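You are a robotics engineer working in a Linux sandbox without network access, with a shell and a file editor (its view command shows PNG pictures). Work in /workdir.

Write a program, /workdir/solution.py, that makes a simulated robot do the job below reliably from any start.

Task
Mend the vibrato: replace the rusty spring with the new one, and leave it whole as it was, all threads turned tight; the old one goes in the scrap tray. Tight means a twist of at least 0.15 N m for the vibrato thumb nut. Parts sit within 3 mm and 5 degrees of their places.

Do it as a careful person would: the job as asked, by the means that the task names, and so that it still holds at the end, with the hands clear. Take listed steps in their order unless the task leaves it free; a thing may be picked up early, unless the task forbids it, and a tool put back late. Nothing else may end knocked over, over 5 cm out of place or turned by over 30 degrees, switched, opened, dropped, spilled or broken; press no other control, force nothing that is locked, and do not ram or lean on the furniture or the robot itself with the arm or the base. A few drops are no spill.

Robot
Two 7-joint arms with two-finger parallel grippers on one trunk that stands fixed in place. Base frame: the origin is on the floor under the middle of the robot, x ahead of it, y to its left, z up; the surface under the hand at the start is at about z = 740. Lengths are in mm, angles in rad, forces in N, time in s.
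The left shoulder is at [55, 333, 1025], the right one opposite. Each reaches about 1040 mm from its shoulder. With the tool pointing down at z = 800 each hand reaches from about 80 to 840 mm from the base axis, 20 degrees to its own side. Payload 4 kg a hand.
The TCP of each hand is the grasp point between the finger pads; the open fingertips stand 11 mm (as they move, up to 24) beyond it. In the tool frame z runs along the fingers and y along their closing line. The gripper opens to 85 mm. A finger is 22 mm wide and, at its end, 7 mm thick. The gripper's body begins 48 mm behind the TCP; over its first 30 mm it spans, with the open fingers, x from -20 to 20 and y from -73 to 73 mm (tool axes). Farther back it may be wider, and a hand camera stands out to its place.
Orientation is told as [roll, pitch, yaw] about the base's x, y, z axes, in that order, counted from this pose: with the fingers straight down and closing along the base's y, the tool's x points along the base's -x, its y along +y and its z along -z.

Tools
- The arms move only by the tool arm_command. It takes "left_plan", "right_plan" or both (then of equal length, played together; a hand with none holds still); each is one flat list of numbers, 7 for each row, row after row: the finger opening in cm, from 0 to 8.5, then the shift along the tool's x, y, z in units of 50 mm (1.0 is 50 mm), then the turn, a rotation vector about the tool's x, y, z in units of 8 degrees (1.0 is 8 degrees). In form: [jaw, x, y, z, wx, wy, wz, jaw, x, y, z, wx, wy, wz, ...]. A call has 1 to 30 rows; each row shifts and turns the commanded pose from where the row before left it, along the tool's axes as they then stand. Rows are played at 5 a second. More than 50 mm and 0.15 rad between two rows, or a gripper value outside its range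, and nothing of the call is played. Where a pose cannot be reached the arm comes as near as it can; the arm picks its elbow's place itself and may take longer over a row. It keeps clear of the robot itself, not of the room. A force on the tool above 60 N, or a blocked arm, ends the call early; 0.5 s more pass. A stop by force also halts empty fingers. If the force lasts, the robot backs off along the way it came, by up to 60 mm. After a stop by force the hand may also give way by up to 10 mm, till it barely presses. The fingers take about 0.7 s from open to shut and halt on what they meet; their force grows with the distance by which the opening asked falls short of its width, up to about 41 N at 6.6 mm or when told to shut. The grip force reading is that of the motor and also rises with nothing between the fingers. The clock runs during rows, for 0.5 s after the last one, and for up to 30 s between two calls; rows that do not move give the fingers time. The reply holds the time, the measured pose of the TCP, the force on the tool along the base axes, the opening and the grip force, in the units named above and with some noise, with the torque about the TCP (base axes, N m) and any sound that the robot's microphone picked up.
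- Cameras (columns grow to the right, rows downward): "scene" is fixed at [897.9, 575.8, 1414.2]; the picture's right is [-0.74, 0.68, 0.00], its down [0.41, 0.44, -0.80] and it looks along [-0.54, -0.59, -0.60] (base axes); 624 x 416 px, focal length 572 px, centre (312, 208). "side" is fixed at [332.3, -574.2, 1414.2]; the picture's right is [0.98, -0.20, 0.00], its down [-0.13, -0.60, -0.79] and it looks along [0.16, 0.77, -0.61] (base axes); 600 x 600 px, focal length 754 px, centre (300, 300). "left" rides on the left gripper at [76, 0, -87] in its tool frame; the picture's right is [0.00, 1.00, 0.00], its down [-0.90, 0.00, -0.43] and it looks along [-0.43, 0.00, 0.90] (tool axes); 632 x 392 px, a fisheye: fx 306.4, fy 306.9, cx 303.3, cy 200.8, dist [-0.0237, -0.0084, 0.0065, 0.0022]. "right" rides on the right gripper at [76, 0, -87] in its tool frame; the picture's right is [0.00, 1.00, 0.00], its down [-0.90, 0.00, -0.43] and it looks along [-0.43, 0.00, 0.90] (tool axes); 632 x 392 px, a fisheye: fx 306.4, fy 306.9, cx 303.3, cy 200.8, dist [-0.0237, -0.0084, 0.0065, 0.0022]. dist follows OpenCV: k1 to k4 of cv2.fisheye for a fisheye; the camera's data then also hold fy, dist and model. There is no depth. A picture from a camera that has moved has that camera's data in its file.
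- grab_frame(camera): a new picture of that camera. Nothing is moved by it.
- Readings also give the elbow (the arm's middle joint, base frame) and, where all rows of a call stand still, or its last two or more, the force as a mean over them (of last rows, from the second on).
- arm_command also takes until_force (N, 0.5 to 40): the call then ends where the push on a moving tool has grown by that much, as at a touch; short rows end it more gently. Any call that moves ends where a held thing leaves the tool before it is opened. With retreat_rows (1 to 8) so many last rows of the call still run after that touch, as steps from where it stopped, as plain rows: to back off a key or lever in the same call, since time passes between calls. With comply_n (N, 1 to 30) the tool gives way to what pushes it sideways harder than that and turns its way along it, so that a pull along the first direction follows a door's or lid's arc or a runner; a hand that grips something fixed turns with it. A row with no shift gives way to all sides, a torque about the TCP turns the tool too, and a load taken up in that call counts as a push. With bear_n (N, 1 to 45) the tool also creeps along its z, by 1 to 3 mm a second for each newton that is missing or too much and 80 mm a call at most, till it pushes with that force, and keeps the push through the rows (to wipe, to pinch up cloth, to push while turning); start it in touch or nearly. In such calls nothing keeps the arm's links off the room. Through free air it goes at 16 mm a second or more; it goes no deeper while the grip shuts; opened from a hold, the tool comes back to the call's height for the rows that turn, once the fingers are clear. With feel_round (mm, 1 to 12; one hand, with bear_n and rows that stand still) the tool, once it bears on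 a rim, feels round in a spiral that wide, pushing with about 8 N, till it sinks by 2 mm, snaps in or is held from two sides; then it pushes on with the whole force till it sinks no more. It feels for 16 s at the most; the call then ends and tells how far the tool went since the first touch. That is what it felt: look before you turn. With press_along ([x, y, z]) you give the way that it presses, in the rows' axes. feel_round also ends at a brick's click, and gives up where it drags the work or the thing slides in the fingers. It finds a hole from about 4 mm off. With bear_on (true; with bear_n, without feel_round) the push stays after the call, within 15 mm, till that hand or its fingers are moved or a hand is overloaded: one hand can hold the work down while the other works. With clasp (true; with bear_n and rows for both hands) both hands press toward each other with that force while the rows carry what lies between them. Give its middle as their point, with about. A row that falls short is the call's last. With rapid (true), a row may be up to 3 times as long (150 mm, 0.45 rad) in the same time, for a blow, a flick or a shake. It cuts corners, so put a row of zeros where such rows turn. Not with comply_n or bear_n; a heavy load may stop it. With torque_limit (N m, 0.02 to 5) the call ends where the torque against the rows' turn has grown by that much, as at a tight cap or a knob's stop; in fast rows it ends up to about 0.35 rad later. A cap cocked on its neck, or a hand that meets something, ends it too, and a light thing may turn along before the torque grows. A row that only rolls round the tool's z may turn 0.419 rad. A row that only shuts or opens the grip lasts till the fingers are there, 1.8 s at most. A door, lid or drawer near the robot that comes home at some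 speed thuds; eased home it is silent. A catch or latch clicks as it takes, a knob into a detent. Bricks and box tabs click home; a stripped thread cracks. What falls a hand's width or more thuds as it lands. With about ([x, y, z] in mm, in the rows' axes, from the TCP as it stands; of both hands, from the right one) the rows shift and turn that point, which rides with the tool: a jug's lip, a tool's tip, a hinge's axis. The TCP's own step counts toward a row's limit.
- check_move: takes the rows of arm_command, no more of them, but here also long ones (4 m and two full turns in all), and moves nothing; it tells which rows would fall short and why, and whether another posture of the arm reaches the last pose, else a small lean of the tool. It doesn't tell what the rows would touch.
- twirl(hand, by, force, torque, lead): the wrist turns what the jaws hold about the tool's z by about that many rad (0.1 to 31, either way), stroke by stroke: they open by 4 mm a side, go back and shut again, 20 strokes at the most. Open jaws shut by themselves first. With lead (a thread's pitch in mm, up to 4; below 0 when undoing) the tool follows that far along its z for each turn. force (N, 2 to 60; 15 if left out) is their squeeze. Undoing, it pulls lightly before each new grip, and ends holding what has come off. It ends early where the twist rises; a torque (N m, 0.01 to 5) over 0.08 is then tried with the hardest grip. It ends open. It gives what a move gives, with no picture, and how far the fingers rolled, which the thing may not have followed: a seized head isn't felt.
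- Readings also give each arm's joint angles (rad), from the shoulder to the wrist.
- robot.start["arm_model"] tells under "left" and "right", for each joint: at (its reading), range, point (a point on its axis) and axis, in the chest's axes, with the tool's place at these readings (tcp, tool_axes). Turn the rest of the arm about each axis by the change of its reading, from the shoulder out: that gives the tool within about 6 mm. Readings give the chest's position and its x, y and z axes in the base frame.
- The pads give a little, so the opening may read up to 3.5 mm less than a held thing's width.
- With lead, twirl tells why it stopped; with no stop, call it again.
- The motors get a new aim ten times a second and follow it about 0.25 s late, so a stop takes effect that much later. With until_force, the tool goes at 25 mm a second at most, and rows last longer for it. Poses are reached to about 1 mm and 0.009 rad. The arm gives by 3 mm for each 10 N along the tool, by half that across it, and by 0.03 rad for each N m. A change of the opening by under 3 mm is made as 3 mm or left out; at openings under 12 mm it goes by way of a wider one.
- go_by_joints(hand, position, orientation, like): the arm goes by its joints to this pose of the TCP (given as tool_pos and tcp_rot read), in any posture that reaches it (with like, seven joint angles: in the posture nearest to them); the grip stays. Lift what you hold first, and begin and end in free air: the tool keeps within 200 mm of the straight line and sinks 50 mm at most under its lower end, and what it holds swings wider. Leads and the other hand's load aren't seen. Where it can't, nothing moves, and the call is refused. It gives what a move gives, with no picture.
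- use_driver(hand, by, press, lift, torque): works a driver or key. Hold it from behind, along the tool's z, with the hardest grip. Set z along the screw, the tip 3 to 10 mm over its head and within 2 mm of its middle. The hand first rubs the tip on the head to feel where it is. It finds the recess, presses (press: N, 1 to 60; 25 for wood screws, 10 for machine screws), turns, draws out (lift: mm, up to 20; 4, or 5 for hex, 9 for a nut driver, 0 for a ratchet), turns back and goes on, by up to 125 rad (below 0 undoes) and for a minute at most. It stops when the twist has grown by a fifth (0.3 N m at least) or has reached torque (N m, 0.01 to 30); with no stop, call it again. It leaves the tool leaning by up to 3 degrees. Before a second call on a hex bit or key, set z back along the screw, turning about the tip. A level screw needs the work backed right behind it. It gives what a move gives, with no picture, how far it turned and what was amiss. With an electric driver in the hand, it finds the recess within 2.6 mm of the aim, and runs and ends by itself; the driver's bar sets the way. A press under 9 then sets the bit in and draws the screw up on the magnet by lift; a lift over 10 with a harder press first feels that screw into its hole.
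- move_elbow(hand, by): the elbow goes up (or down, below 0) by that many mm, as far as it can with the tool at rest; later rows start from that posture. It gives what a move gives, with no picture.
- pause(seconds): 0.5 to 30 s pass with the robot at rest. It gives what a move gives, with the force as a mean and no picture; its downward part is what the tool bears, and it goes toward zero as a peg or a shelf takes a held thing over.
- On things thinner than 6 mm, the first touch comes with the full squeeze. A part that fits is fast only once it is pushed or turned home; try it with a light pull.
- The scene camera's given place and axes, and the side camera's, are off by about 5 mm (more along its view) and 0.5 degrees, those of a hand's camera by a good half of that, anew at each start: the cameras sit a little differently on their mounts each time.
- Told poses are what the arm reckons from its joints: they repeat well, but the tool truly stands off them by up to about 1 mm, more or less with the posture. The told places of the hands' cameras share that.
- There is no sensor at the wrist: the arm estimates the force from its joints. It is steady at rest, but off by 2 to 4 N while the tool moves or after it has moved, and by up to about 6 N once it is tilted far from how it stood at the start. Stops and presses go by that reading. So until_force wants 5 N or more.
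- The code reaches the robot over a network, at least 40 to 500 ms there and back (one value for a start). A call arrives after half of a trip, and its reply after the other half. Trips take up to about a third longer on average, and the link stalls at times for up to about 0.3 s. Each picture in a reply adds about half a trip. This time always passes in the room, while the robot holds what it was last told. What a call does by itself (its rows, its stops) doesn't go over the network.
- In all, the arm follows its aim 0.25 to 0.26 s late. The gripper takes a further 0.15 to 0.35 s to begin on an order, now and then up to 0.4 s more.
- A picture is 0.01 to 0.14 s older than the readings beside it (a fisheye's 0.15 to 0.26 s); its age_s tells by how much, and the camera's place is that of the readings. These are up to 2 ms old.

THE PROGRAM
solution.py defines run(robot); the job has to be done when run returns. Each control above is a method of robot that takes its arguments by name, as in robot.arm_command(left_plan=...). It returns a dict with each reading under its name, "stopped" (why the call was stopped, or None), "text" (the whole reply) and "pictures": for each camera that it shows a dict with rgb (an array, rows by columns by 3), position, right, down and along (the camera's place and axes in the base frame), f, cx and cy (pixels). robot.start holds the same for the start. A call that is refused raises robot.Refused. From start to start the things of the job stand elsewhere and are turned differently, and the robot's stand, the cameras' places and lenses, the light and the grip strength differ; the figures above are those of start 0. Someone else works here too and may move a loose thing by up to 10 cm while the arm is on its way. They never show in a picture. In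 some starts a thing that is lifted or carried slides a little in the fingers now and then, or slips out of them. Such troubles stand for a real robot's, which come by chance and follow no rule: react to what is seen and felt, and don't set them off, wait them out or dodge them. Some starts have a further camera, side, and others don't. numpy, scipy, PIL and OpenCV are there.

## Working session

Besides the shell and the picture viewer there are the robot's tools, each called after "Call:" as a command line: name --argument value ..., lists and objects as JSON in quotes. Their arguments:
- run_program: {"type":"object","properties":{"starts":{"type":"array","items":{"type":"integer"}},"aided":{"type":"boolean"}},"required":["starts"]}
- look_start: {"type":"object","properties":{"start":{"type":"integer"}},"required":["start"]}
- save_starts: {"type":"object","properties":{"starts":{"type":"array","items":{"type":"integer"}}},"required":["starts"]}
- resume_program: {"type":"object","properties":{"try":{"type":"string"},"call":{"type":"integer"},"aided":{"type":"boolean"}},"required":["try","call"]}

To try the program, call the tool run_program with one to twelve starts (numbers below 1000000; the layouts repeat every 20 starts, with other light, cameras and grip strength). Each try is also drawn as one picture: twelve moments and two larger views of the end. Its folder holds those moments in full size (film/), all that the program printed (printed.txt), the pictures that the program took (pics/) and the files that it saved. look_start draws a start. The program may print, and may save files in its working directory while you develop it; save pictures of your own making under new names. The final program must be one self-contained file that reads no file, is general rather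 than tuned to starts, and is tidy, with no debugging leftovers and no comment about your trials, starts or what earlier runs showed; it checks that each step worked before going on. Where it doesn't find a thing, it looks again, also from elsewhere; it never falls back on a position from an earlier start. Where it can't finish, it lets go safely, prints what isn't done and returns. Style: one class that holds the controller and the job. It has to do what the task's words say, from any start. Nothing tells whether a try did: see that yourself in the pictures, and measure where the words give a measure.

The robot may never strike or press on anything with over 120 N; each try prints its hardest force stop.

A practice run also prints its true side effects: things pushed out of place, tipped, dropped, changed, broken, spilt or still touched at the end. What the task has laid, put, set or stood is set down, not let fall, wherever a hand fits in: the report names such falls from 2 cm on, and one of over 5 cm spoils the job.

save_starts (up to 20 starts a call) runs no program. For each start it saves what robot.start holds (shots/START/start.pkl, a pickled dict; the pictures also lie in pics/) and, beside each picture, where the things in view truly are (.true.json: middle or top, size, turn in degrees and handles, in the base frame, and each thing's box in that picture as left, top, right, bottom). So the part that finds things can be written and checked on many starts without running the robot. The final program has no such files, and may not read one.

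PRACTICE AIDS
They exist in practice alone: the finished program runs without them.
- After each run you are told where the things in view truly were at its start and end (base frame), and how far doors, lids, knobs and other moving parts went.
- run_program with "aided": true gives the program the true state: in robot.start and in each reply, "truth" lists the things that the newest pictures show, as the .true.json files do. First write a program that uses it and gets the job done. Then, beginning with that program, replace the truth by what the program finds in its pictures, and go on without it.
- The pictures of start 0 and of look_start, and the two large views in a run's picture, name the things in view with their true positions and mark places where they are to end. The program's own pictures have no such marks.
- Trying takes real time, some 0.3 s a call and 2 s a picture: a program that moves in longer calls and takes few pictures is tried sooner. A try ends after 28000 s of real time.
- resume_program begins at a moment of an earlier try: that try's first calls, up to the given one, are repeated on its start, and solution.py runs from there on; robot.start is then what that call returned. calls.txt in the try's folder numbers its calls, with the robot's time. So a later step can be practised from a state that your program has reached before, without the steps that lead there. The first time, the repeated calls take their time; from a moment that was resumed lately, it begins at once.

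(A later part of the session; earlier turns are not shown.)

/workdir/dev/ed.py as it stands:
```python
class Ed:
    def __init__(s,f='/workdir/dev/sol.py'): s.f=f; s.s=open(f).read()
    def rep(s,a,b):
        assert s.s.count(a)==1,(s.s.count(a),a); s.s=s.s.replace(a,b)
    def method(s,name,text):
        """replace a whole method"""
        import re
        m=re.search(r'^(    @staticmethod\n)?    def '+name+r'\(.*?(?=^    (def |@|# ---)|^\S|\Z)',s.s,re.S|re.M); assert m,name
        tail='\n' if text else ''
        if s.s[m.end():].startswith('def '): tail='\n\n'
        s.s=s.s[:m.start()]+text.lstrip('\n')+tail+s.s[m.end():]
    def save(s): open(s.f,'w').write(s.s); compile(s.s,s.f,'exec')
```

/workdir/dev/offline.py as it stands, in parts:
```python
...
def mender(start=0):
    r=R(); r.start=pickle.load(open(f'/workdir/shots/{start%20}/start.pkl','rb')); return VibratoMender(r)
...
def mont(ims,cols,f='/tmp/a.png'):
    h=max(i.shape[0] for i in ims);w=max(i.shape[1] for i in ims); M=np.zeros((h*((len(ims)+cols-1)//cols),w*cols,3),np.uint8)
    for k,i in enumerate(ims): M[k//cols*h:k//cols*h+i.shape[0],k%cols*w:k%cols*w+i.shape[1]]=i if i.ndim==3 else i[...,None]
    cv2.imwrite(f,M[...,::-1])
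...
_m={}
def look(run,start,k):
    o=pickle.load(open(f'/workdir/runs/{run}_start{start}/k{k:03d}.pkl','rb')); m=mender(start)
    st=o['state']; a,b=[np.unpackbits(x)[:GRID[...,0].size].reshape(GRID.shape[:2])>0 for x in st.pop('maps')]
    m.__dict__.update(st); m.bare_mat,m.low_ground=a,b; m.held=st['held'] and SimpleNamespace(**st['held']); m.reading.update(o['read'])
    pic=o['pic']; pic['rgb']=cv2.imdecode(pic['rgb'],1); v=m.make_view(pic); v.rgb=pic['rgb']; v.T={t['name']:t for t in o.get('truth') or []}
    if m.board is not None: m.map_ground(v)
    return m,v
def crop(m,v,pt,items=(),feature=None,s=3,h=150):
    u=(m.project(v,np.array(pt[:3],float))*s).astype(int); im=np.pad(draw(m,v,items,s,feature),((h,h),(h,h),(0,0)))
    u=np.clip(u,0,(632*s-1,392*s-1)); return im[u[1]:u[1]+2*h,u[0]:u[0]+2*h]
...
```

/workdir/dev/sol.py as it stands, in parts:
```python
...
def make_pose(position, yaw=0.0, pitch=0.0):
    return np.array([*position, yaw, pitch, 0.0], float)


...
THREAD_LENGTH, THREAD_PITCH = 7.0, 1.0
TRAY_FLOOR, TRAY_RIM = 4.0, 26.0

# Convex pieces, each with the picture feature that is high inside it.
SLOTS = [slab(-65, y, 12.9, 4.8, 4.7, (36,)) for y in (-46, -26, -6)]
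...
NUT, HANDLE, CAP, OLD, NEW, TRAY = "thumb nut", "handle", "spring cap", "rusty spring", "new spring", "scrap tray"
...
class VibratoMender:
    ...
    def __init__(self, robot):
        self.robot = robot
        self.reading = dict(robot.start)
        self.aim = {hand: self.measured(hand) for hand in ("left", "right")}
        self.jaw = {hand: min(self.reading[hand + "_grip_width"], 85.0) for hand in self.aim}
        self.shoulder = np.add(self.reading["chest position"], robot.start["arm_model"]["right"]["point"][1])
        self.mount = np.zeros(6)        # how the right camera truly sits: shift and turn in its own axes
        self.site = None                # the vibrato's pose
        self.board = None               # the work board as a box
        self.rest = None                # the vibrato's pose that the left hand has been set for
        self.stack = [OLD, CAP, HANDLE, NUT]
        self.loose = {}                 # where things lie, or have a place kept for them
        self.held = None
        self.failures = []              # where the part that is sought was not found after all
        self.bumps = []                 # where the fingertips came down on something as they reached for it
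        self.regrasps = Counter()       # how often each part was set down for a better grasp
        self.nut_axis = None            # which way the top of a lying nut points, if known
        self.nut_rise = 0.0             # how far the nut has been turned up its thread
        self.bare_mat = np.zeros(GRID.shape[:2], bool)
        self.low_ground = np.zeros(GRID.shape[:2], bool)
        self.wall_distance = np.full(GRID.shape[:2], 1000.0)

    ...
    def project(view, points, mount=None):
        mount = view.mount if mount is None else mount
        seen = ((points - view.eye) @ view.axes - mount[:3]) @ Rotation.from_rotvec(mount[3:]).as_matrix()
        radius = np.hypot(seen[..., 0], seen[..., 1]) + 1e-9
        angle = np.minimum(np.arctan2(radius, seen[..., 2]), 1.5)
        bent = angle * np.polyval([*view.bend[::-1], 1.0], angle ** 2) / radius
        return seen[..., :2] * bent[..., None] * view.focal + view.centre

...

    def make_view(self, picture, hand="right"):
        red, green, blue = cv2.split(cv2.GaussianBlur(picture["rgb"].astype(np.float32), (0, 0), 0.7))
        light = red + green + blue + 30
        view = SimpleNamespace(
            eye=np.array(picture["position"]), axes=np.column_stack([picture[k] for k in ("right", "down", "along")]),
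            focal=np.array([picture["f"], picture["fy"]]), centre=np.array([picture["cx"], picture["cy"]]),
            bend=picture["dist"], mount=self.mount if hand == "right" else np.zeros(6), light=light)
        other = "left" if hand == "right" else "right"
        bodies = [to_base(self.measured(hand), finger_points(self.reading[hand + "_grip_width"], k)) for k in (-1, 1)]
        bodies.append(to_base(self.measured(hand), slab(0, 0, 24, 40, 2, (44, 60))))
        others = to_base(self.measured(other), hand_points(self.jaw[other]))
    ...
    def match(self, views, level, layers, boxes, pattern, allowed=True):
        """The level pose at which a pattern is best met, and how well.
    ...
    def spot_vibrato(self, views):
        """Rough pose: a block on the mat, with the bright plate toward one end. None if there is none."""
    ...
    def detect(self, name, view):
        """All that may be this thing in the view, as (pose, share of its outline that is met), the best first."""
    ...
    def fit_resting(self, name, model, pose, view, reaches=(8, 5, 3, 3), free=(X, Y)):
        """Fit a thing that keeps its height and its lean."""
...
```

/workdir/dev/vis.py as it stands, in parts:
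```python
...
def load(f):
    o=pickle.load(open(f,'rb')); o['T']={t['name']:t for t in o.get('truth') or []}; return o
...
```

```bash
cd /workdir/dev; for s in 3002 3001 3009 3000 3019 3010; do echo == $s; grep -n -E '!!|face_down|STOP.*block|SHORT' ../runs/034_start$s/log.txt | cut -c1-150; done; n=$(grep -n "DONE" ../runs/034_start3002/log.txt | tail -1 | cut -d: -f1); sed -n "$n,\$p" ../runs/034_start3002/log.txt | grep -E 'LOOK|detect|!!' | cut -c1-250 | head -40
```

```text
== 3002
244:!! INJECTED flip False
245:   > lies_face_down True
252:!! InterruptedError bring the handle slipped out of the fingers
268:   > lies_face_down False
378:!! RuntimeError bring the thumb nut is nowhere to be seen
== 3001
190:!! InterruptedError bring the new spring did not sit well in the fingers
269:!! INJECTED flip False
270:   > lies_face_down True
310:   > lies_face_down True
347:   > lies_face_down False
== 3009
153:!! InterruptedError bring the tray is not where it was
176:!! InterruptedError bring the new spring is not where it was a moment ago
257:!! INJECTED flip False
258:   > lies_face_down True
298:   > lies_face_down True
335:   > lies_face_down False
== 3000
238:!! INJECTED flip False
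239:   > lies_face_down True
279:   > lies_face_down True
316:   > lies_face_down False
323:!! InterruptedError bring the handle slipped out of the fingers
339:   > lies_face_down False
346:!! InterruptedError bring the handle slipped out of the fingers
362:   > lies_face_down False
411:!! InterruptedError bring the thumb nut did not sit well in the fingers
== 3019
172:!! InterruptedError bring the new spring is not where it was a moment ago
256:!! INJECTED flip False
257:   > lies_face_down True
297:   > lies_face_down True
301:!! InterruptedError bring the handle slipped out of the fingers
317:   > lies_face_down True
354:   > lies_face_down False
== 3010
183:!! InterruptedError bring the new spring is not where it was a moment ago
270:!! INJECTED flip False
271:   > lies_face_down True
311:   > lies_face_down True
348:   > lies_face_down False
193 LOOK look<look_at<find new[518, 154, 802] y-92 t0 cap[518, 154, 818] y-91 t0 handle[518, 203, 824] y-90 t0 nut[436, 97, 759] y174 t0 old[450, -50, 770] y-102 t0 vib[545, 159, 793] y-90 t0 tray[451, -50, 766] y-90 t0
   > detect thumb nut 
195 LOOK look<look_at<find new[518, 154, 802] y-92 t0 cap[518, 154, 818] y-91 t0 handle[518, 202, 824] y-90 t0 nut[436, 97, 759] y174 t0 old[450, -50, 770] y-102 t0 vib[545, 159, 793] y-90 t0 tray[451, -50, 766] y-90 t0
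   > detect thumb nut 
197 LOOK look<look_at<find new[518, 154, 802] y-92 t0 cap[518, 154, 818] y-91 t0 handle[518, 202, 824] y-90 t0 nut[436, 97, 759] y174 t0 old[450, -50, 770] y-102 t0 vib[545, 159, 793] y-90 t0 tray[451, -50, 766] y-90 t0
   > detect thumb nut [434.8 95.3 759.5 | 0.0 0.0 0.0] 0.96
199 LOOK look<look_at<find new[518, 154, 802] y-92 t0 cap[518, 154, 818] y-91 t0 handle[518, 202, 824] y-90 t0 nut[436, 97, 759] y174 t0 old[450, -50, 770] y-102 t0 vib[545, 159, 793] y-90 t0 tray[451, -50, 766] y-90 t0
   > detect thumb nut 
202 LOOK look<look_at<find new[518, 154, 802] y-92 t0 cap[518, 154, 818] y-91 t0 handle[518, 202, 824] y-90 t0 nut[436, 97, 759] y174 t0 old[450, -50, 770] y-102 t0 vib[545, 159, 793] y-90 t0 tray[451, -50, 766] y-90 t0
   > detect thumb nut [594.2 -13.0 764.2 | 3.8 90.0 0.0] 0.60
204 LOOK look<look_at<find new[518, 154, 802] y-92 t0 cap[518, 154, 818] y-91 t0 handle[519, 202, 824] y-90 t0 nut[436, 97, 759] y174 t0 old[450, -50, 770] y-102 t0 vib[545, 159, 793] y-90 t0 tray[451, -50, 766] y-90 t0
   > detect thumb nut [435.6 94.9 759.5 | 0.0 0.0 0.0] 0.55
206 LOOK look<look_at<find new[518, 154, 802] y-92 t0 cap[518, 154, 818] y-91 t0 handle[518, 202, 824] y-90 t0 nut[436, 97, 759] y174 t0 old[450, -50, 770] y-102 t0 vib[545, 159, 793] y-90 t0 tray[451, -50, 766] y-90 t0
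   > detect thumb nut 
208 LOOK look<look_at<find new[518, 154, 802] y-92 t0 cap[518, 154, 818] y-91 t0 handle[518, 202, 824] y-90 t0 nut[436, 97, 759] y174 t0 old[450, -50, 770] y-102 t0 vib[545, 159, 793] y-90 t0 tray[451, -50, 766] y-90 t0
   > detect thumb nut 
210 LOOK look<look_at<find new[518, 154, 802] y-92 t0 cap[518, 154, 818] y-91 t0 handle[519, 202, 824] y-90 t0 nut[436, 97, 759] y174 t0 old[450, -50, 770] y-102 t0 vib[545, 159, 793] y-90 t0 tray[451, -50, 766] y-90 t0
   > detect thumb nut [435.5 95.6 759.5 | 0.0 0.0 0.0] 1.00
212 LOOK look<look_at<find new[518, 154, 802] y-92 t0 cap[518, 154, 818] y-91 t0 handle[518, 202, 824] y-90 t0 nut[436, 97, 759] y174 t0 old[450, -50, 770] y-102 t0 vib[545, 159, 793] y-90 t0 tray[451, -50, 766] y-90 t0
   > detect thumb nut 
214 LOOK look<look_at<find new[518, 154, 802] y-92 t0 cap[518, 154, 818] y-91 t0 handle[518, 202, 824] y-90 t0 nut[436, 97, 759] y174 t0 old[450, -50, 770] y-102 t0 vib[545, 159, 793] y-90 t0 tray[451, -50, 766] y-90 t0
   > detect thumb nut 
216 LOOK look<look_at<find new[518, 154, 802] y-92 t0 cap[518, 154, 818] y-91 t0 handle[519, 202, 824] y-90 t0 nut[436, 97, 759] y174 t0 old[450, -50, 770] y-102 t0 vib[545, 159, 793] y-90 t0 tray[451, -50, 766] y-90 t0
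   > detect thumb nut 
218 LOOK look<look_at<find new[518, 154, 802] y-92 t0 cap[518, 154, 818] y-91 t0 handle[518, 202, 824] y-90 t0 nut[436, 97, 759] y174 t0 old[450, -50, 770] y-102 t0 vib[545, 159, 793] y-90 t0 tray[451, -50, 766] y-90 t0
   > detect thumb nut [435.5 94.2 759.5 | 0.0 0.0 0.0] 0.43
220 LOOK look<look_at<find new[518, 154, 802] y-92 t0 cap[518, 154, 818] y-91 t0 handle[519, 202, 824] y-90 t0 nut[436, 97, 759] y174 t0 old[450, -50, 770] y-102 t0 vib[545, 159, 793] y-90 t0 tray[451, -50, 766] y-90 t0
   > detect thumb nut 
222 LOOK look<look_at<find new[518, 154, 802] y-92 t0 cap[518, 154, 818] y-91 t0 handle[519, 202, 824] y-90 t0 nut[436, 97, 759] y174 t0 old[450, -50, 770] y-102 t0 vib[545, 159, 793] y-90 t0 tray[451, -50, 766] y-90 t0
   > detect thumb nut [765.6 -28.1 751.2 | 179.8 90.0 0.0] 0.41
224 LOOK look<look_at<find new[518, 154, 802] y-92 t0 cap[518, 154, 818] y-91 t0 handle[519, 202, 824] y-90 t0 nut[436, 97, 759] y174 t0 old[450, -50, 770] y-102 t0 vib[545, 159, 793] y-90 t0 tray[451, -50, 766] y-90 t0
   > detect thumb nut 
226 LOOK look<look_at<find new[518, 154, 802] y-92 t0 cap[518, 154, 818] y-91 t0 handle[518, 202, 824] y-90 t1 nut[436, 97, 759] y174 t0 old[450, -50, 770] y-102 t0 vib[545, 159, 793] y-90 t0 tray[451, -50, 766] y-90 t0
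   > detect thumb nut [435.5 95.3 759.5 | 0.0 0.0 0.0] 1.00
228 LOOK look<look_at<find new[518, 154, 802] y-92 t0 cap[518, 154, 818] y-91 t0 handle[519, 202, 824] y-90 t0 nut[436, 97, 759] y174 t0 old[450, -50, 770] y-102 t0 vib[545, 159, 793] y-90 t0 tray[451, -50, 766] y-90 t0
   > detect thumb nut 
230 LOOK look<look_at<find new[518, 154, 802] y-92 t0 cap[518, 154, 818] y-91 t0 handle[519, 202, 824] y-90 t1 nut[436, 97, 759] y174 t0 old[450, -50, 770] y-102 t0 vib[545, 159, 793] y-90 t0 tray[451, -50, 766] y-90 t0
   > detect thumb nut 
232 LOOK look<look_at<find new[518, 154, 802] y-92 t0 cap[518, 154, 818] y-91 t0 handle[519, 202, 824] y-90 t0 nut[436, 97, 759] y174 t0 old[450, -50, 770] y-102 t0 vib[545, 159, 793] y-90 t0 tray[451, -50, 766] y-90 t0
   > detect thumb nut 
```

```bash
cd /workdir/dev; cat offline.py
```

```text
import sys,pickle,glob,time,numpy as np,cv2
sys.path.insert(0,'/workdir/dev')
import sol
from sol import *
np.set_printoptions(precision=2,suppress=True,linewidth=170)
class R: pass
def mender(start=0):
    r=R(); r.start=pickle.load(open(f'/workdir/shots/{start%20}/start.pkl','rb')); return VibratoMender(r)
def loadview(m,f):
    o=pickle.load(open(f,'rb')); m.reading.update(o['read']); m.jaw={h:m.reading[h+'_grip_width'] for h in('left','right')}; m.aim={h:m.measured(h) for h in m.aim}
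    v=m.make_view(o['pic']); v.rgb=o['pic']['rgb']; v.T={t['name']:t for t in o.get('truth') or []}; return v
def draw(m,v,items,s=2,feature=None):
    im=v.rgb.copy() if feature is None else np.dstack([np.nan_to_num(v.features[feature]*2.5,nan=c) for c in(0,0,90)]).astype(np.uint8)
    im[v.hidden]=im[v.hidden]*.6+np.array([0,0,90])*.4
    im=cv2.resize(im,None,fx=s,fy=s,interpolation=cv2.INTER_CUBIC)
    for pieces,pose in items:
        for p in pieces:
            for u in m.project(v,to_base(pose,outline(p,pose,v.eye)[0])): cv2.circle(im,(int((u[0]+.5)*s),int((u[1]+.5)*s)),1,(255,0,255),-1)
    return im
def mont(ims,cols,f='/tmp/a.png'):
    h=max(i.shape[0] for i in ims);w=max(i.shape[1] for i in ims); M=np.zeros((h*((len(ims)+cols-1)//cols),w*cols,3),np.uint8)
    for k,i in enumerate(ims): M[k//cols*h:k//cols*h+i.shape[0],k%cols*w:k%cols*w+i.shape[1]]=i if i.ndim==3 else i[...,None]
    cv2.imwrite(f,M[...,::-1])
def stock(s,extra=('v4',)):
    d=f'/workdir/runs/009_start{s}' if s else '/workdir/runs/005_start0'
    m=mender(s); vs=[loadview(m,f'{d}/v{i}.pkl') for i in range(4)]
    r=m.spot_vibrato(vs)
    m.site,share=m.fit(VIBRATO+NUT_IN_PLACE,r,vs,(X,Y,Z,YAW),(12,8,5,3,3),calibrate=True)
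    level=753.
    m.mount[:3]+=(0,0,level-m.site[Z])@vs[0].axes; m.site[Z]=level
    m.site,share=m.fit(VIBRATO+NUT_IN_PLACE,m.site,vs,(X,Y,YAW),(3,3),calibrate=True)
    if s: vs+=[loadview(m,f'{d}/{e}.pkl') for e in extra]
    mat = np.any([m.plan_view(view, view.features["mat"], level) > 50 for view in vs], axis=0)
    mat = cv2.morphologyEx(mat.astype(np.uint8), cv2.MORPH_OPEN, np.ones((5, 5), np.uint8))
    _, labels, stats, _ = cv2.connectedComponentsWithStats(mat)
    mat = GRID[labels == 1 + stats[1:, cv2.CC_STAT_AREA].argmax()]
    centre, size, angle = cv2.minAreaRect(mat.astype(np.float32))
    m.board = (*centre, np.radians(angle), size[0] / 2 + 4, size[1] / 2 + 4, level)
    for v in vs: m.map_ground(v)
    m.share=share; m.dir=d
    return m,vs
TN={NUT:'vibrato thumb nut',CAP:'spring cap',HANDLE:'vibrato handle',NEW:'spring',OLD:'rusty spring',TRAY:'red scrap dish'}
_m={}
def look(run,start,k):
    o=pickle.load(open(f'/workdir/runs/{run}_start{start}/k{k:03d}.pkl','rb')); m=mender(start)
    st=o['state']; a,b=[np.unpackbits(x)[:GRID[...,0].size].reshape(GRID.shape[:2])>0 for x in st.pop('maps')]
    m.__dict__.update(st); m.bare_mat,m.low_ground=a,b; m.held=st['held'] and SimpleNamespace(**st['held']); m.reading.update(o['read'])
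    pic=o['pic']; pic['rgb']=cv2.imdecode(pic['rgb'],1); v=m.make_view(pic); v.rgb=pic['rgb']; v.T={t['name']:t for t in o.get('truth') or []}
    if m.board is not None: m.map_ground(v)
    return m,v
def crop(m,v,pt,items=(),feature=None,s=3,h=150):
    u=(m.project(v,np.array(pt[:3],float))*s).astype(int); im=np.pad(draw(m,v,items,s,feature),((h,h),(h,h),(0,0)))
    u=np.clip(u,0,(632*s-1,392*s-1)); return im[u[1]:u[1]+2*h,u[0]:u[0]+2*h]
def looks(run,start,what):
    import re
    return [int(l.split()[0]) for l in open(f'/workdir/runs/{run}_start{start}/log.txt') if ' LOOK ' in l and re.search(what,l.split()[2])]
```

```bash
cd /workdir/dev; cat > t60.py <<'EOF'
from offline import *
ims=[];ims2=[];ims3=[]
for k in (193,195,197,199,204,206):
    m,v=look('034',3002,k)
    p=make_pose((435.5,95.5,759))
    model=m.model(NUT,v)
    print(k,v.mat_light,m.fit_resting(NUT,model,p,v), m.detect(NUT,v))
    ims.append(crop(m,v,p,s=2,h=110)); ims2.append(crop(m,v,p,feature=NUT,s=2,h=110)); ims3.append(crop(m,v,p,feature='grey',s=2,h=110))
    u=m.project(v,np.array([435.5,95.5,765.])).astype(int); print('  rgb',v.rgb[u[1]-3:u[1]+4,u[0]-3:u[0]+4].mean((0,1)), 'mat rgb', np.median(v.rgb[v.features['mat']>90],axis=0))
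mont(ims+ims2+ims3,6)
EOF
python t60.py
```

```text
193 407.5068 (array([435.08,  94.7 , 759.  ,   0.  ,   0.  ,   0.  ]), np.float64(0.0)) []
  rgb [184.02 201.67 218.31] mat rgb [ 98. 125. 158.]
195 459.58743 (array([435.69,  95.16, 759.  ,   0.  ,   0.  ,   0.  ]), np.float64(0.30747605096726194)) []
  rgb [195.9  214.16 227.61] mat rgb [111. 142. 178.]
197 412.46802 (array([434.87,  95.35, 759.  ,   0.  ,   0.  ,   0.  ]), np.float64(0.9609045417409386)) [(array([434.79,  95.34, 759.46,   0.  ,   0.  ,   0.  ]), np.float64(0.9609045417409386))]
  rgb [230.18 249.96 254.45] mat rgb [ 98. 126. 158.]
199 392.14447 (array([434.83,  95.31, 759.  ,   0.  ,   0.  ,   0.  ]), np.float64(0.24543863240988512)) []
  rgb [150.27 163.57 176.06] mat rgb [ 92. 117. 149.]
204 367.93213 (array([435.19,  95.2 , 759.  ,   0.  ,   0.  ,   0.  ]), np.float64(0.5940609643734643)) [(array([435.57,  94.92, 759.46,   0.  ,   0.  ,   0.  ]), np.float64(0.5513319161428765))]
  rgb [206.08 224.43 234.94] mat rgb [ 85. 110. 141.]
206 393.14105 (array([435.62,  95.12, 759.  ,   0.  ,   0.  ,   0.  ]), np.float64(0.1539504018612521)) []
  rgb [168.67 184.39 198.22] mat rgb [ 93. 119. 152.]
```

View /tmp/a.png

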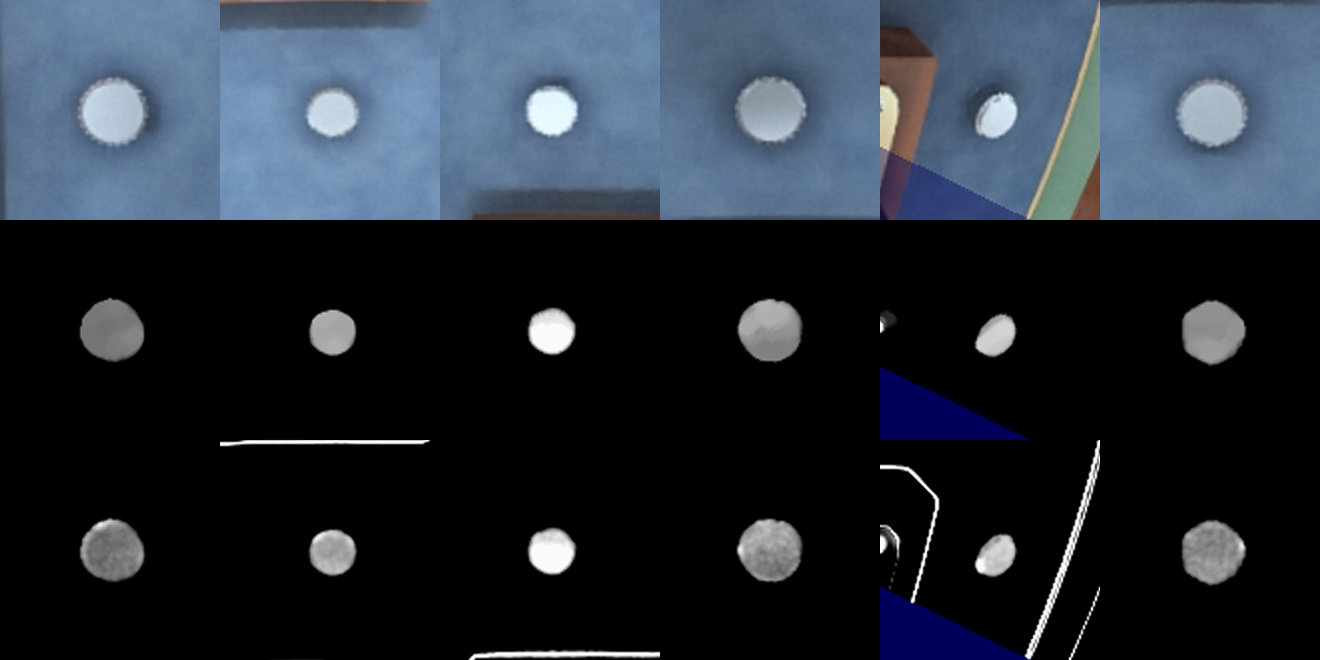

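```bash
cd /workdir/dev; ls -d ../runs/*/ | wc -l; for r in $(ls ../runs | cut -c1-3 | sort -u); do echo -n "$r:$(ls ../runs/${r}_*/k*.pkl 2>/dev/null | wc -l) "; done; echo; du -sh ../runs; df -h /workdir | tail -1
cat > t61.py <<'EOF'
from offline import *
import os,re
rows=[]
seen=set()
for d in sorted(glob.glob('/workdir/runs/*_start*'),reverse=True):
    run,start=re.match(r'.*/(\d+)_start(\d+)',d).groups(); start=int(start)
    if start in seen or not os.path.exists(d+'/log.txt'): continue
    ks=sorted(glob.glob(d+'/k*.pkl'))
    if len(ks)<20: continue
    seen.add(start)
    M=[];T=[];N=[];G=[]
    for f in ks[::3]:
        o=pickle.load(open(f,'rb')); rgb=cv2.imdecode(o['pic']['rgb'],1).astype(np.float32)
        r,g,b=cv2.split(cv2.GaussianBlur(rgb,(0,0),.7)); l=r+g+b+30
        w=(r-b)/l; mat=(w<-0.07)&(b<245)&(l>200)
        tab=((g-(r+b)/2)/l>0.028)&((r-g)/l<-0.032)&~mat&(g<245)&(l>200)
        if mat.sum()>3000: M.append(np.median(np.log(rgb[mat]+1)-np.log(rgb[mat][:,1:2]+1),axis=0)[[0,2]].tolist()+[np.median(w[mat]),np.median(l[mat])])
        if tab.sum()>3000: T.append(np.median(np.log(rgb[tab]+1)-np.log(rgb[tab][:,1:2]+1),axis=0)[[0,2]])
    M=np.array(M);T=np.array(T)
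    rows.append((np.median(M[:,2]),run,start,np.median(M,0),M.std(0),np.median(T,0)))
np.set_printoptions(precision=3)
rows.sort(key=lambda r:r[0])
for r in rows[:12]+rows[len(rows)//2-2:len(rows)//2+2]+rows[-12:]: print(r[1],r[2],r[3],r[4][:3],r[5])
A=np.array([np.r_[r[3][:2],r[5]] for r in rows]); print(len(A),A.mean(0),A.std(0)); print(np.corrcoef(A.T)); print((A[:,:2]-A[:,2:]).std(0))
pickle.dump(rows,open('/tmp/casts.pkl','wb'))
EOF
python t61.py
```

```text
138
002:0 003:0 004:0 005:0 006:0 007:0 008:0 009:0 010:0 011:77 012:462 013:0 014:527 016:202 017:529 018:0 019:0 020:455 024:353 025:524 026:165 027:253 028:481 029:725 030:1 031:15 032:34 033:34 034:277 
5.0G	../runs
/dev/vda        252G  7.0G   75G   9% /
020 70 [ -0.278   0.23   -0.154 386.409] [0.003 0.006 0.002] [-0.28  -0.123]
028 2009 [ -0.255   0.237  -0.148 319.192] [0.006 0.008 0.003] [-0.265 -0.125]
034 3002 [ -0.248   0.233  -0.147 387.808] [0.005 0.005 0.002] [-0.251 -0.123]
024 1054 [ -0.252   0.228  -0.146 400.395] [0.007 0.009 0.004] [-0.251 -0.123]
020 66 [ -0.214   0.248  -0.14  372.051] [0.006 0.008 0.003] [-0.22  -0.109]
016 58 [ -0.23    0.229  -0.14  350.042] [0.005 0.005 0.002] [-0.247 -0.136]
024 1017 [ -0.211   0.241  -0.139 395.255] [0.005 0.004 0.002] [-0.213 -0.114]
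014 59 [ -0.221   0.225  -0.136 363.911] [0.006 0.007 0.003] [-0.231 -0.13 ]
029 2017 [ -0.216   0.224  -0.135 367.736] [0.006 0.004 0.003] [-0.226 -0.138]
011 0 [ -0.221   0.209  -0.133 433.821] [0.003 0.004 0.002] [-0.224 -0.142]
025 1011 [ -0.212   0.215  -0.131 322.406] [0.007 0.004 0.003] [-0.221 -0.154]
012 7 [ -0.192   0.229  -0.129 364.09 ] [0.007 0.008 0.004] [-0.197 -0.132]
028 2011 [ -0.186   0.169  -0.11  405.108] [0.005 0.004 0.002] [-0.185 -0.177]
014 56 [ -0.174   0.18   -0.109 373.581] [0.004 0.005 0.003] [-0.184 -0.177]
029 2019 [ -0.182   0.171  -0.109 374.458] [0.004 0.003 0.002] [-0.184 -0.18 ]
029 2013 [ -0.164   0.185  -0.108 412.58 ] [0.006 0.006 0.003] [-0.172 -0.161]
028 2005 [ -0.147   0.164  -0.095 383.414] [0.004 0.004 0.002] [-0.149 -0.182]
034 3010 [ -0.137   0.165  -0.093 433.93 ] [0.006 0.005 0.003] [-0.139 -0.181]
012 6 [ -0.167   0.136  -0.093 384.084] [0.004 0.004 0.002] [-0.172 -0.215]
034 3001 [ -0.166   0.135  -0.092 374.713] [0.007 0.004 0.004] [-0.172 -0.231]
027 1006 [ -0.143   0.154  -0.091 351.202] [0.003 0.004 0.002] [-0.154 -0.217]
012 9 [ -0.14    0.151  -0.091 432.702] [0.004 0.005 0.002] [-0.149 -0.188]
012 1 [ -0.121   0.167  -0.09  386.276] [0.007 0.006 0.004] [-0.134 -0.192]
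024 1041 [ -0.13    0.157  -0.088 371.613] [0.006 0.006 0.004] [-0.139 -0.209]
014 55 [ -0.135   0.148  -0.087 377.597] [0.002 0.004 0.001] [-0.14  -0.213]
025 1007 [ -0.146   0.125  -0.083 403.95 ] [0.003 0.003 0.001] [-0.143 -0.226]
024 1036 [ -0.134   0.131  -0.081 374.239] [0.002 0.005 0.002] [-0.141 -0.238]
024 1014 [ -0.139   0.113  -0.077 442.276] [0.002 0.004 0.001] [-0.14  -0.239]
90 [-0.178  0.185 -0.184 -0.171] [0.03  0.028 0.03  0.029]
[[ 1.    -0.667  0.987 -0.639]
 [-0.667  1.    -0.696  0.968]
 [ 0.987 -0.696  1.    -0.649]
 [-0.639  0.968 -0.649  1.   ]]
[0.005 0.007]
```

```bash
cd /workdir/dev; cat bench.py | head -60; for r in 011 012 014 016 017 020 024 025 026 027 028 029 034; do python - <<EOF
import glob,pickle
f=sorted(glob.glob('/workdir/runs/${r}_*/k*.pkl'))[10]
o=pickle.load(open(f,'rb')); print('$r', bool(o.get('truth')), sorted(o['state'].keys()) if '$r' in ('011','034') else '')
EOF
done
```

```text
"""bench.py parts runs... : detect + close fit against truth over saved looks"""
from offline import *
import re,os,multiprocessing as mp
SH={'nut':NUT,'cap':CAP,'handle':HANDLE,'new':NEW,'old':OLD,'tray':TRAY}
def truth_pose(name,t):
    p=make_pose(t['centre'],np.radians(t['yaw']))
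    if name==HANDLE: p[YAW]+=np.pi; p=shifted(p,-48)
    return p
def items(runs):
    out=[]
    for r in runs:
        for d in sorted(glob.glob(f'/workdir/runs/{r}_start*')):
            s=int(d.split('start')[1]); seen=set()
            if not os.path.exists(d+'/log.txt'): continue
            prev=''
            for l in open(d+'/log.txt'):
                if ' LOOK ' in l:
                    what=l.split()[2]
                    if 'survey' in what or 'take_stock' in what or 'find_vib' in what: continue
                    if prev not in seen: seen.add(prev); out.append((r,s,int(l.split()[0]),what))
                elif re.match(r'\d+ t',l):
                    g=re.search(r'\[(\S+) (\S+) (\S+) \| (\S+)',l); prev=tuple(round(float(x)/8) for x in g.groups())
    return out
def one(a):
    (r,s,k,what),parts=a; m,v=look(r,s,k); res=[]
    for p in parts:
        name=SH[p]; t=v.T.get(TN[name])
        if name in m.stack or (m.held and m.held.name==name): continue
        close=name in m.loose and 'pick_up' in what and apart(shifted(m.loose[name],THINGS[name].grip),m.measured())<25
        if not('find' in what or close): continue
        tp=t and truth_pose(name,t); vis=False
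        if t:
            cov=m.covered(v,[to_base(tp,q) for q in THINGS[name].pieces]); u=m.project(v,to_base(tp,np.vstack(THINGS[name].pieces)))
            vis=cov.any() and v.hidden[cov].mean()<0.1 and (u>2).all() and (u<(629,389)).all()
        if close and t:
            f,sh=m.fit_resting(name,m.model(name,v),m.loose[name],v); res.append((p,'close',r,s,k,apart(f,tp),sh,0,t['tilt'])); continue
        fs=m.detect(name,v); good=[(apart(f,tp),sh) for f,sh in fs if t and apart(f,tp)<8]; bad=[(f,sh) for f,sh in fs if not t or apart(f,tp)>=8]
        if vis: res.append((p,'near' if apart(shifted(tp,THINGS[name].grip),shifted(m.measured(),-30))<40 else 'far',r,s,k,*(good[0] if good else (np.nan,0)),apart(tp,v.eye),t['tilt']))
        for f,sh in bad: res.append((p,'false',r,s,k,0,sh,f[:3].round(),0))
    return res
if __name__=='__main__':
    parts=sys.argv[1].split(','); cv2.setNumThreads(1)
    with mp.Pool(2) as P: R=sum(P.map(one,[(i,parts) for i in items(sys.argv[2:])],chunksize=4),[])
    pickle.dump(R,open('/tmp/bench.pkl','wb'))
    for p in parts:
        for kind in('close','near','far'):
            x=[r for r in R if r[:2]==(p,kind)]
            if not x: continue
            e=np.array([r[5] for r in x]); sh=np.array([r[6] for r in x])
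            print(p,kind,'n',len(x),'miss',int(np.isnan(e).sum()),'low',int((sh<.55).sum()),'err med/90/max',np.nanpercentile(e,[50,90,100]),'share 10/50',np.percentile(sh,[10,50]),
                  'worst',[(r[2],r[3],r[4],round(float(r[6]),2)) for r in sorted(x,key=lambda r:r[6])[:3] if r[6]<.6])
        x=sorted([r for r in R if r[:2]==(p,'false')],key=lambda r:-r[6])
        print(p,'false',len(x),'>.55:',sum(r[6]>.55 for r in x),[(r[2],r[3],r[4],round(float(r[6]),2),r[7].tolist()) for r in x[:4]])
011 True ['aim', 'board', 'held', 'jaw', 'loose', 'maps', 'mount', 'nut_axis', 'nut_rise', 'rest', 'shoulder', 'site', 'stack']
012 True 
014 True 
016 True 
017 True 
020 True 
024 True 
025 True 
026 True 
027 True 
028 False 
029 False 
034 True ['aim', 'board', 'bumps', 'failures', 'held', 'jaw', 'loose', 'maps', 'mount', 'nut_axis', 'nut_rise', 'regrasps', 'rest', 'shoulder', 'site', 'stack']
```

```bash
cd /workdir/dev; cp sol.py sol_034.py; cat > /tmp/e1.py <<'EOF'
from ed import Ed
e=Ed()
e.rep("""TRAY_FLOOR, TRAY_RIM = 4.0, 26.0
""","""TRAY_FLOOR, TRAY_RIM = 4.0, 26.0
MAT_COLOUR = np.array([0.837, 1.0, 1.203])
""")
e.rep("""        self.site = None                # the vibrato's pose
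""","""        self.gains = np.ones(3)         # what takes the colour cast out of its pictures
        self.site = None                # the vibrato's pose
""")
e.rep("""    def make_view(self, picture, hand="right"):
        red, green, blue = cv2.split(cv2.GaussianBlur(picture["rgb"].astype(np.float32), (0, 0), 0.7))
""","""    def true_colours(self, picture):
        \"\"\"The picture without its colour cast, which is judged by the blue mat while the vibrato is surveyed.\"\"\"
        rgb = cv2.GaussianBlur(picture["rgb"].astype(np.float32), (0, 0), 0.7)
        red, green, blue = cv2.split(rgb)
        mat = rgb[(blue > 1.22 * red) & (blue > green) & (blue > 70) & (blue < 245)]
        if self.board is None and len(mat) > 3000:
            self.gains = MAT_COLOUR / np.median(mat / (mat[:, 1:2] + 0.01), axis=0)
        return np.minimum(rgb * self.gains, 255).astype(np.float32)

    def make_view(self, picture, hand="right"):
        red, green, blue = cv2.split(self.true_colours(picture))
""")
e.save()
e=Ed('/workdir/dev/offline.py')
e.rep("""    pic=o['pic']; pic['rgb']=cv2.imdecode""","""    if 'gains' not in st: m.gains=gains(run,start)
    pic=o['pic']; pic['rgb']=cv2.imdecode""")
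e.rep("""def look(run,start,k):""","""import os
def gains(run,start):
    if os.environ.get('NOWB'): return np.ones(3)
    if (run,start) not in _m:
        m=mender(start); ds=[f'/workdir/runs/{run}_start{start}']+sorted(glob.glob(f'/workdir/runs/*_start{start}'))
        for d in ds:
            n=0
            for f in sorted(glob.glob(d+'/k*.pkl'))[:8]:
                o=pickle.load(open(f,'rb'))
                if o['state']['board'] is None: m.true_colours(dict(rgb=cv2.imdecode(o['pic']['rgb'],1))); n+=1
            if n: break
        _m[run,start]=m.gains
    return _m[run,start]
def look(run,start,k):""")
e.save()
EOF
python - <<'EOF'
import sys; sys.path.insert(0,'.'); exec(open('/tmp/e1.py').read())
EOF
cat > t62.py <<'EOF'
from offline import *
rows=pickle.load(open('/tmp/casts.pkl','rb'))
E=[]
for r in rows:
    g=gains(r[1],r[2]); E.append(np.log(g)[[0,2]]+r[3][:2]-(-0.178,0.185))
E=np.array(E); np.set_printoptions(precision=4); print(E.mean(0),E.std(0),np.abs(E).max(0))
for s in range(20):
    m=mender(s); o=[]
    for h in ('right','left'):
        m.gains=np.ones(3); v=m.make_view(m.reading['pictures'][h],h); sp=m.spot_vibrato([v]); o.append((m.gains.round(2).tolist(), None if sp is None else sp[[0,1,3]].round(1).tolist()))
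    print(s,o)
EOF
python t62.py; python t60.py
```

```text
[ 0.0052 -0.0038] [0.0032 0.0045] [0.0151 0.0167]
0 [([1.05, 1.0, 0.98], [420.0, 152.0, 1.6]), ([0.99, 1.0, 1.02], [420.0, 152.0, 1.6])]
1 [([0.95, 1.0, 1.02], [372.0, 4.0, 1.6]), ([0.92, 1.0, 1.05], [376.0, 8.0, 1.6])]
2 [([1.03, 1.0, 1.0], [520.0, 160.0, 1.6]), ([0.98, 1.0, 1.02], [524.0, 156.0, 1.6])]
3 [([0.97, 1.0, 1.0], [368.0, 112.0, 1.6]), ([0.98, 1.0, 1.01], [372.0, 112.0, 1.6])]
4 [([1.01, 1.0, 1.03], [424.0, 100.0, 1.6]), ([1.02, 1.0, 0.98], [424.0, 108.0, 1.6])]
5 [([1.0, 1.0, 0.98], [372.0, 4.0, 1.6]), ([1.0, 1.0, 0.98], [368.0, 4.0, 1.6])]
6 [([0.98, 1.0, 1.06], [464.0, 104.0, 1.6]), ([0.98, 1.0, 1.05], [472.0, 108.0, 1.6])]
7 [([1.02, 1.0, 0.96], [420.0, 52.0, 1.6]), ([1.03, 1.0, 0.98], [416.0, 56.0, 1.6])]
8 [([1.0, 1.0, 1.0], [420.0, 4.0, 1.6]), ([1.07, 1.0, 0.97], [420.0, 8.0, 1.6])]
9 [([0.97, 1.0, 1.04], [416.0, -48.0, 1.6]), ([0.97, 1.0, 1.02], [420.0, -48.0, 1.6])]
10 [([0.99, 1.0, 1.0], [368.0, 60.0, 1.6]), ([1.04, 1.0, 0.98], [368.0, 56.0, 1.6])]
11 [([1.0, 1.0, 1.05], [420.0, 0.0, 1.6]), ([1.03, 1.0, 1.03], [416.0, 12.0, 1.6])]
12 [([0.95, 1.0, 1.0], [416.0, 4.0, 1.6]), ([0.99, 1.0, 0.97], [416.0, 8.0, 1.6])]
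13 [([0.95, 1.0, 1.05], [416.0, -44.0, 1.6]), ([1.0, 1.0, 1.02], [424.0, -44.0, 1.6])]
14 [([0.96, 1.0, 1.06], [468.0, 0.0, 1.6]), ([0.96, 1.0, 1.04], [524.0, 16.0, 4.7])]
15 [([1.03, 1.0, 0.99], [368.0, 52.0, 1.6]), ([1.0, 1.0, 1.0], [372.0, 56.0, 1.6])]
16 [([0.99, 1.0, 1.01], [472.0, 104.0, 1.6]), ([1.04, 1.0, 0.99], [472.0, 108.0, 1.6])]
17 [([0.98, 1.0, 1.02], [376.0, 4.0, 1.6]), ([0.96, 1.0, 1.04], [372.0, 8.0, 1.6])]
18 [([0.99, 1.0, 1.05], [372.0, 4.0, 1.6]), ([0.95, 1.0, 1.06], [372.0, 8.0, 1.6])]
19 [([1.01, 1.0, 0.98], [516.0, 96.0, 1.6]), ([0.99, 1.0, 0.98], [580.0, 112.0, 4.7])]
193 407.60443 (array([435.1 ,  95.02, 759.  ,   0.  ,   0.  ,   0.  ]), np.float64(1.0)) [(array([435.09,  94.99, 759.46,   0.  ,   0.  ,   0.  ]), np.float64(1.0))]
  rgb [184.02 201.67 218.31] mat rgb [ 98. 126. 158.]
195 460.75287 (array([435.22,  95.18, 759.  ,   0.  ,   0.  ,   0.  ]), np.float64(1.0)) [(array([435.3 ,  95.21, 759.46,   0.  ,   0.  ,   0.  ]), np.float64(1.0)), (array([525.69, 178.05, 795.46,   0.  ,   0.  ,   0.  ]), np.float64(0.4444444444444444))]
  rgb [195.9  214.16 227.61] mat rgb [112. 143. 179.]
197 412.63037 (array([434.87,  95.4 , 759.  ,   0.  ,   0.  ,   0.  ]), np.float64(1.0)) [(array([434.8 ,  95.4 , 759.46,   0.  ,   0.  ,   0.  ]), np.float64(1.0))]
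  rgb [230.18 249.96 254.45] mat rgb [ 98. 126. 159.]
199 392.31677 (array([434.71,  95.49, 759.  ,   0.  ,   0.  ,   0.  ]), np.float64(1.0)) [(array([434.67,  95.49, 759.46,   0.  ,   0.  ,   0.  ]), np.float64(1.0))]
  rgb [150.27 163.57 176.06] mat rgb [ 92. 118. 149.]
204 367.44992 (array([434.81,  95.23, 759.  ,   0.  ,   0.  ,   0.  ]), np.float64(1.0)) [(array([435.18,  94.95, 759.46,   0.  ,   0.  ,   0.  ]), np.float64(1.0))]
  rgb [206.08 224.43 234.94] mat rgb [ 86. 111. 141.]
206 393.98346 (array([435.37,  95.18, 759.  ,   0.  ,   0.  ,   0.  ]), np.float64(1.0)) [(array([435.4 ,  95.17, 759.46,   0.  ,   0.  ,   0.  ]), np.float64(1.0))]
  rgb [168.67 184.39 198.22] mat rgb [ 93. 120. 153.]
```

```bash
cd /workdir/dev; (time NOWB=1 python bench.py nut,cap,handle,new,old,tray 012 014 016 017 020 024 025 026 027 034) > /tmp/b0.txt 2>&1; cp /tmp/bench.pkl /tmp/bench0.pkl; (time python bench.py nut,cap,handle,new,old,tray 012 014 016 017 020 024 025 026 027 034) > /tmp/b1.txt 2>&1; cp /tmp/bench.pkl /tmp/bench1.pkl; cut -c1-260 /tmp/b0.txt; cut -c1-260 /tmp/b1.txt
```

```text
Still running in the background as job /tmp/bash_jobs.1000/234a513a2da8 (pid 10818).
```

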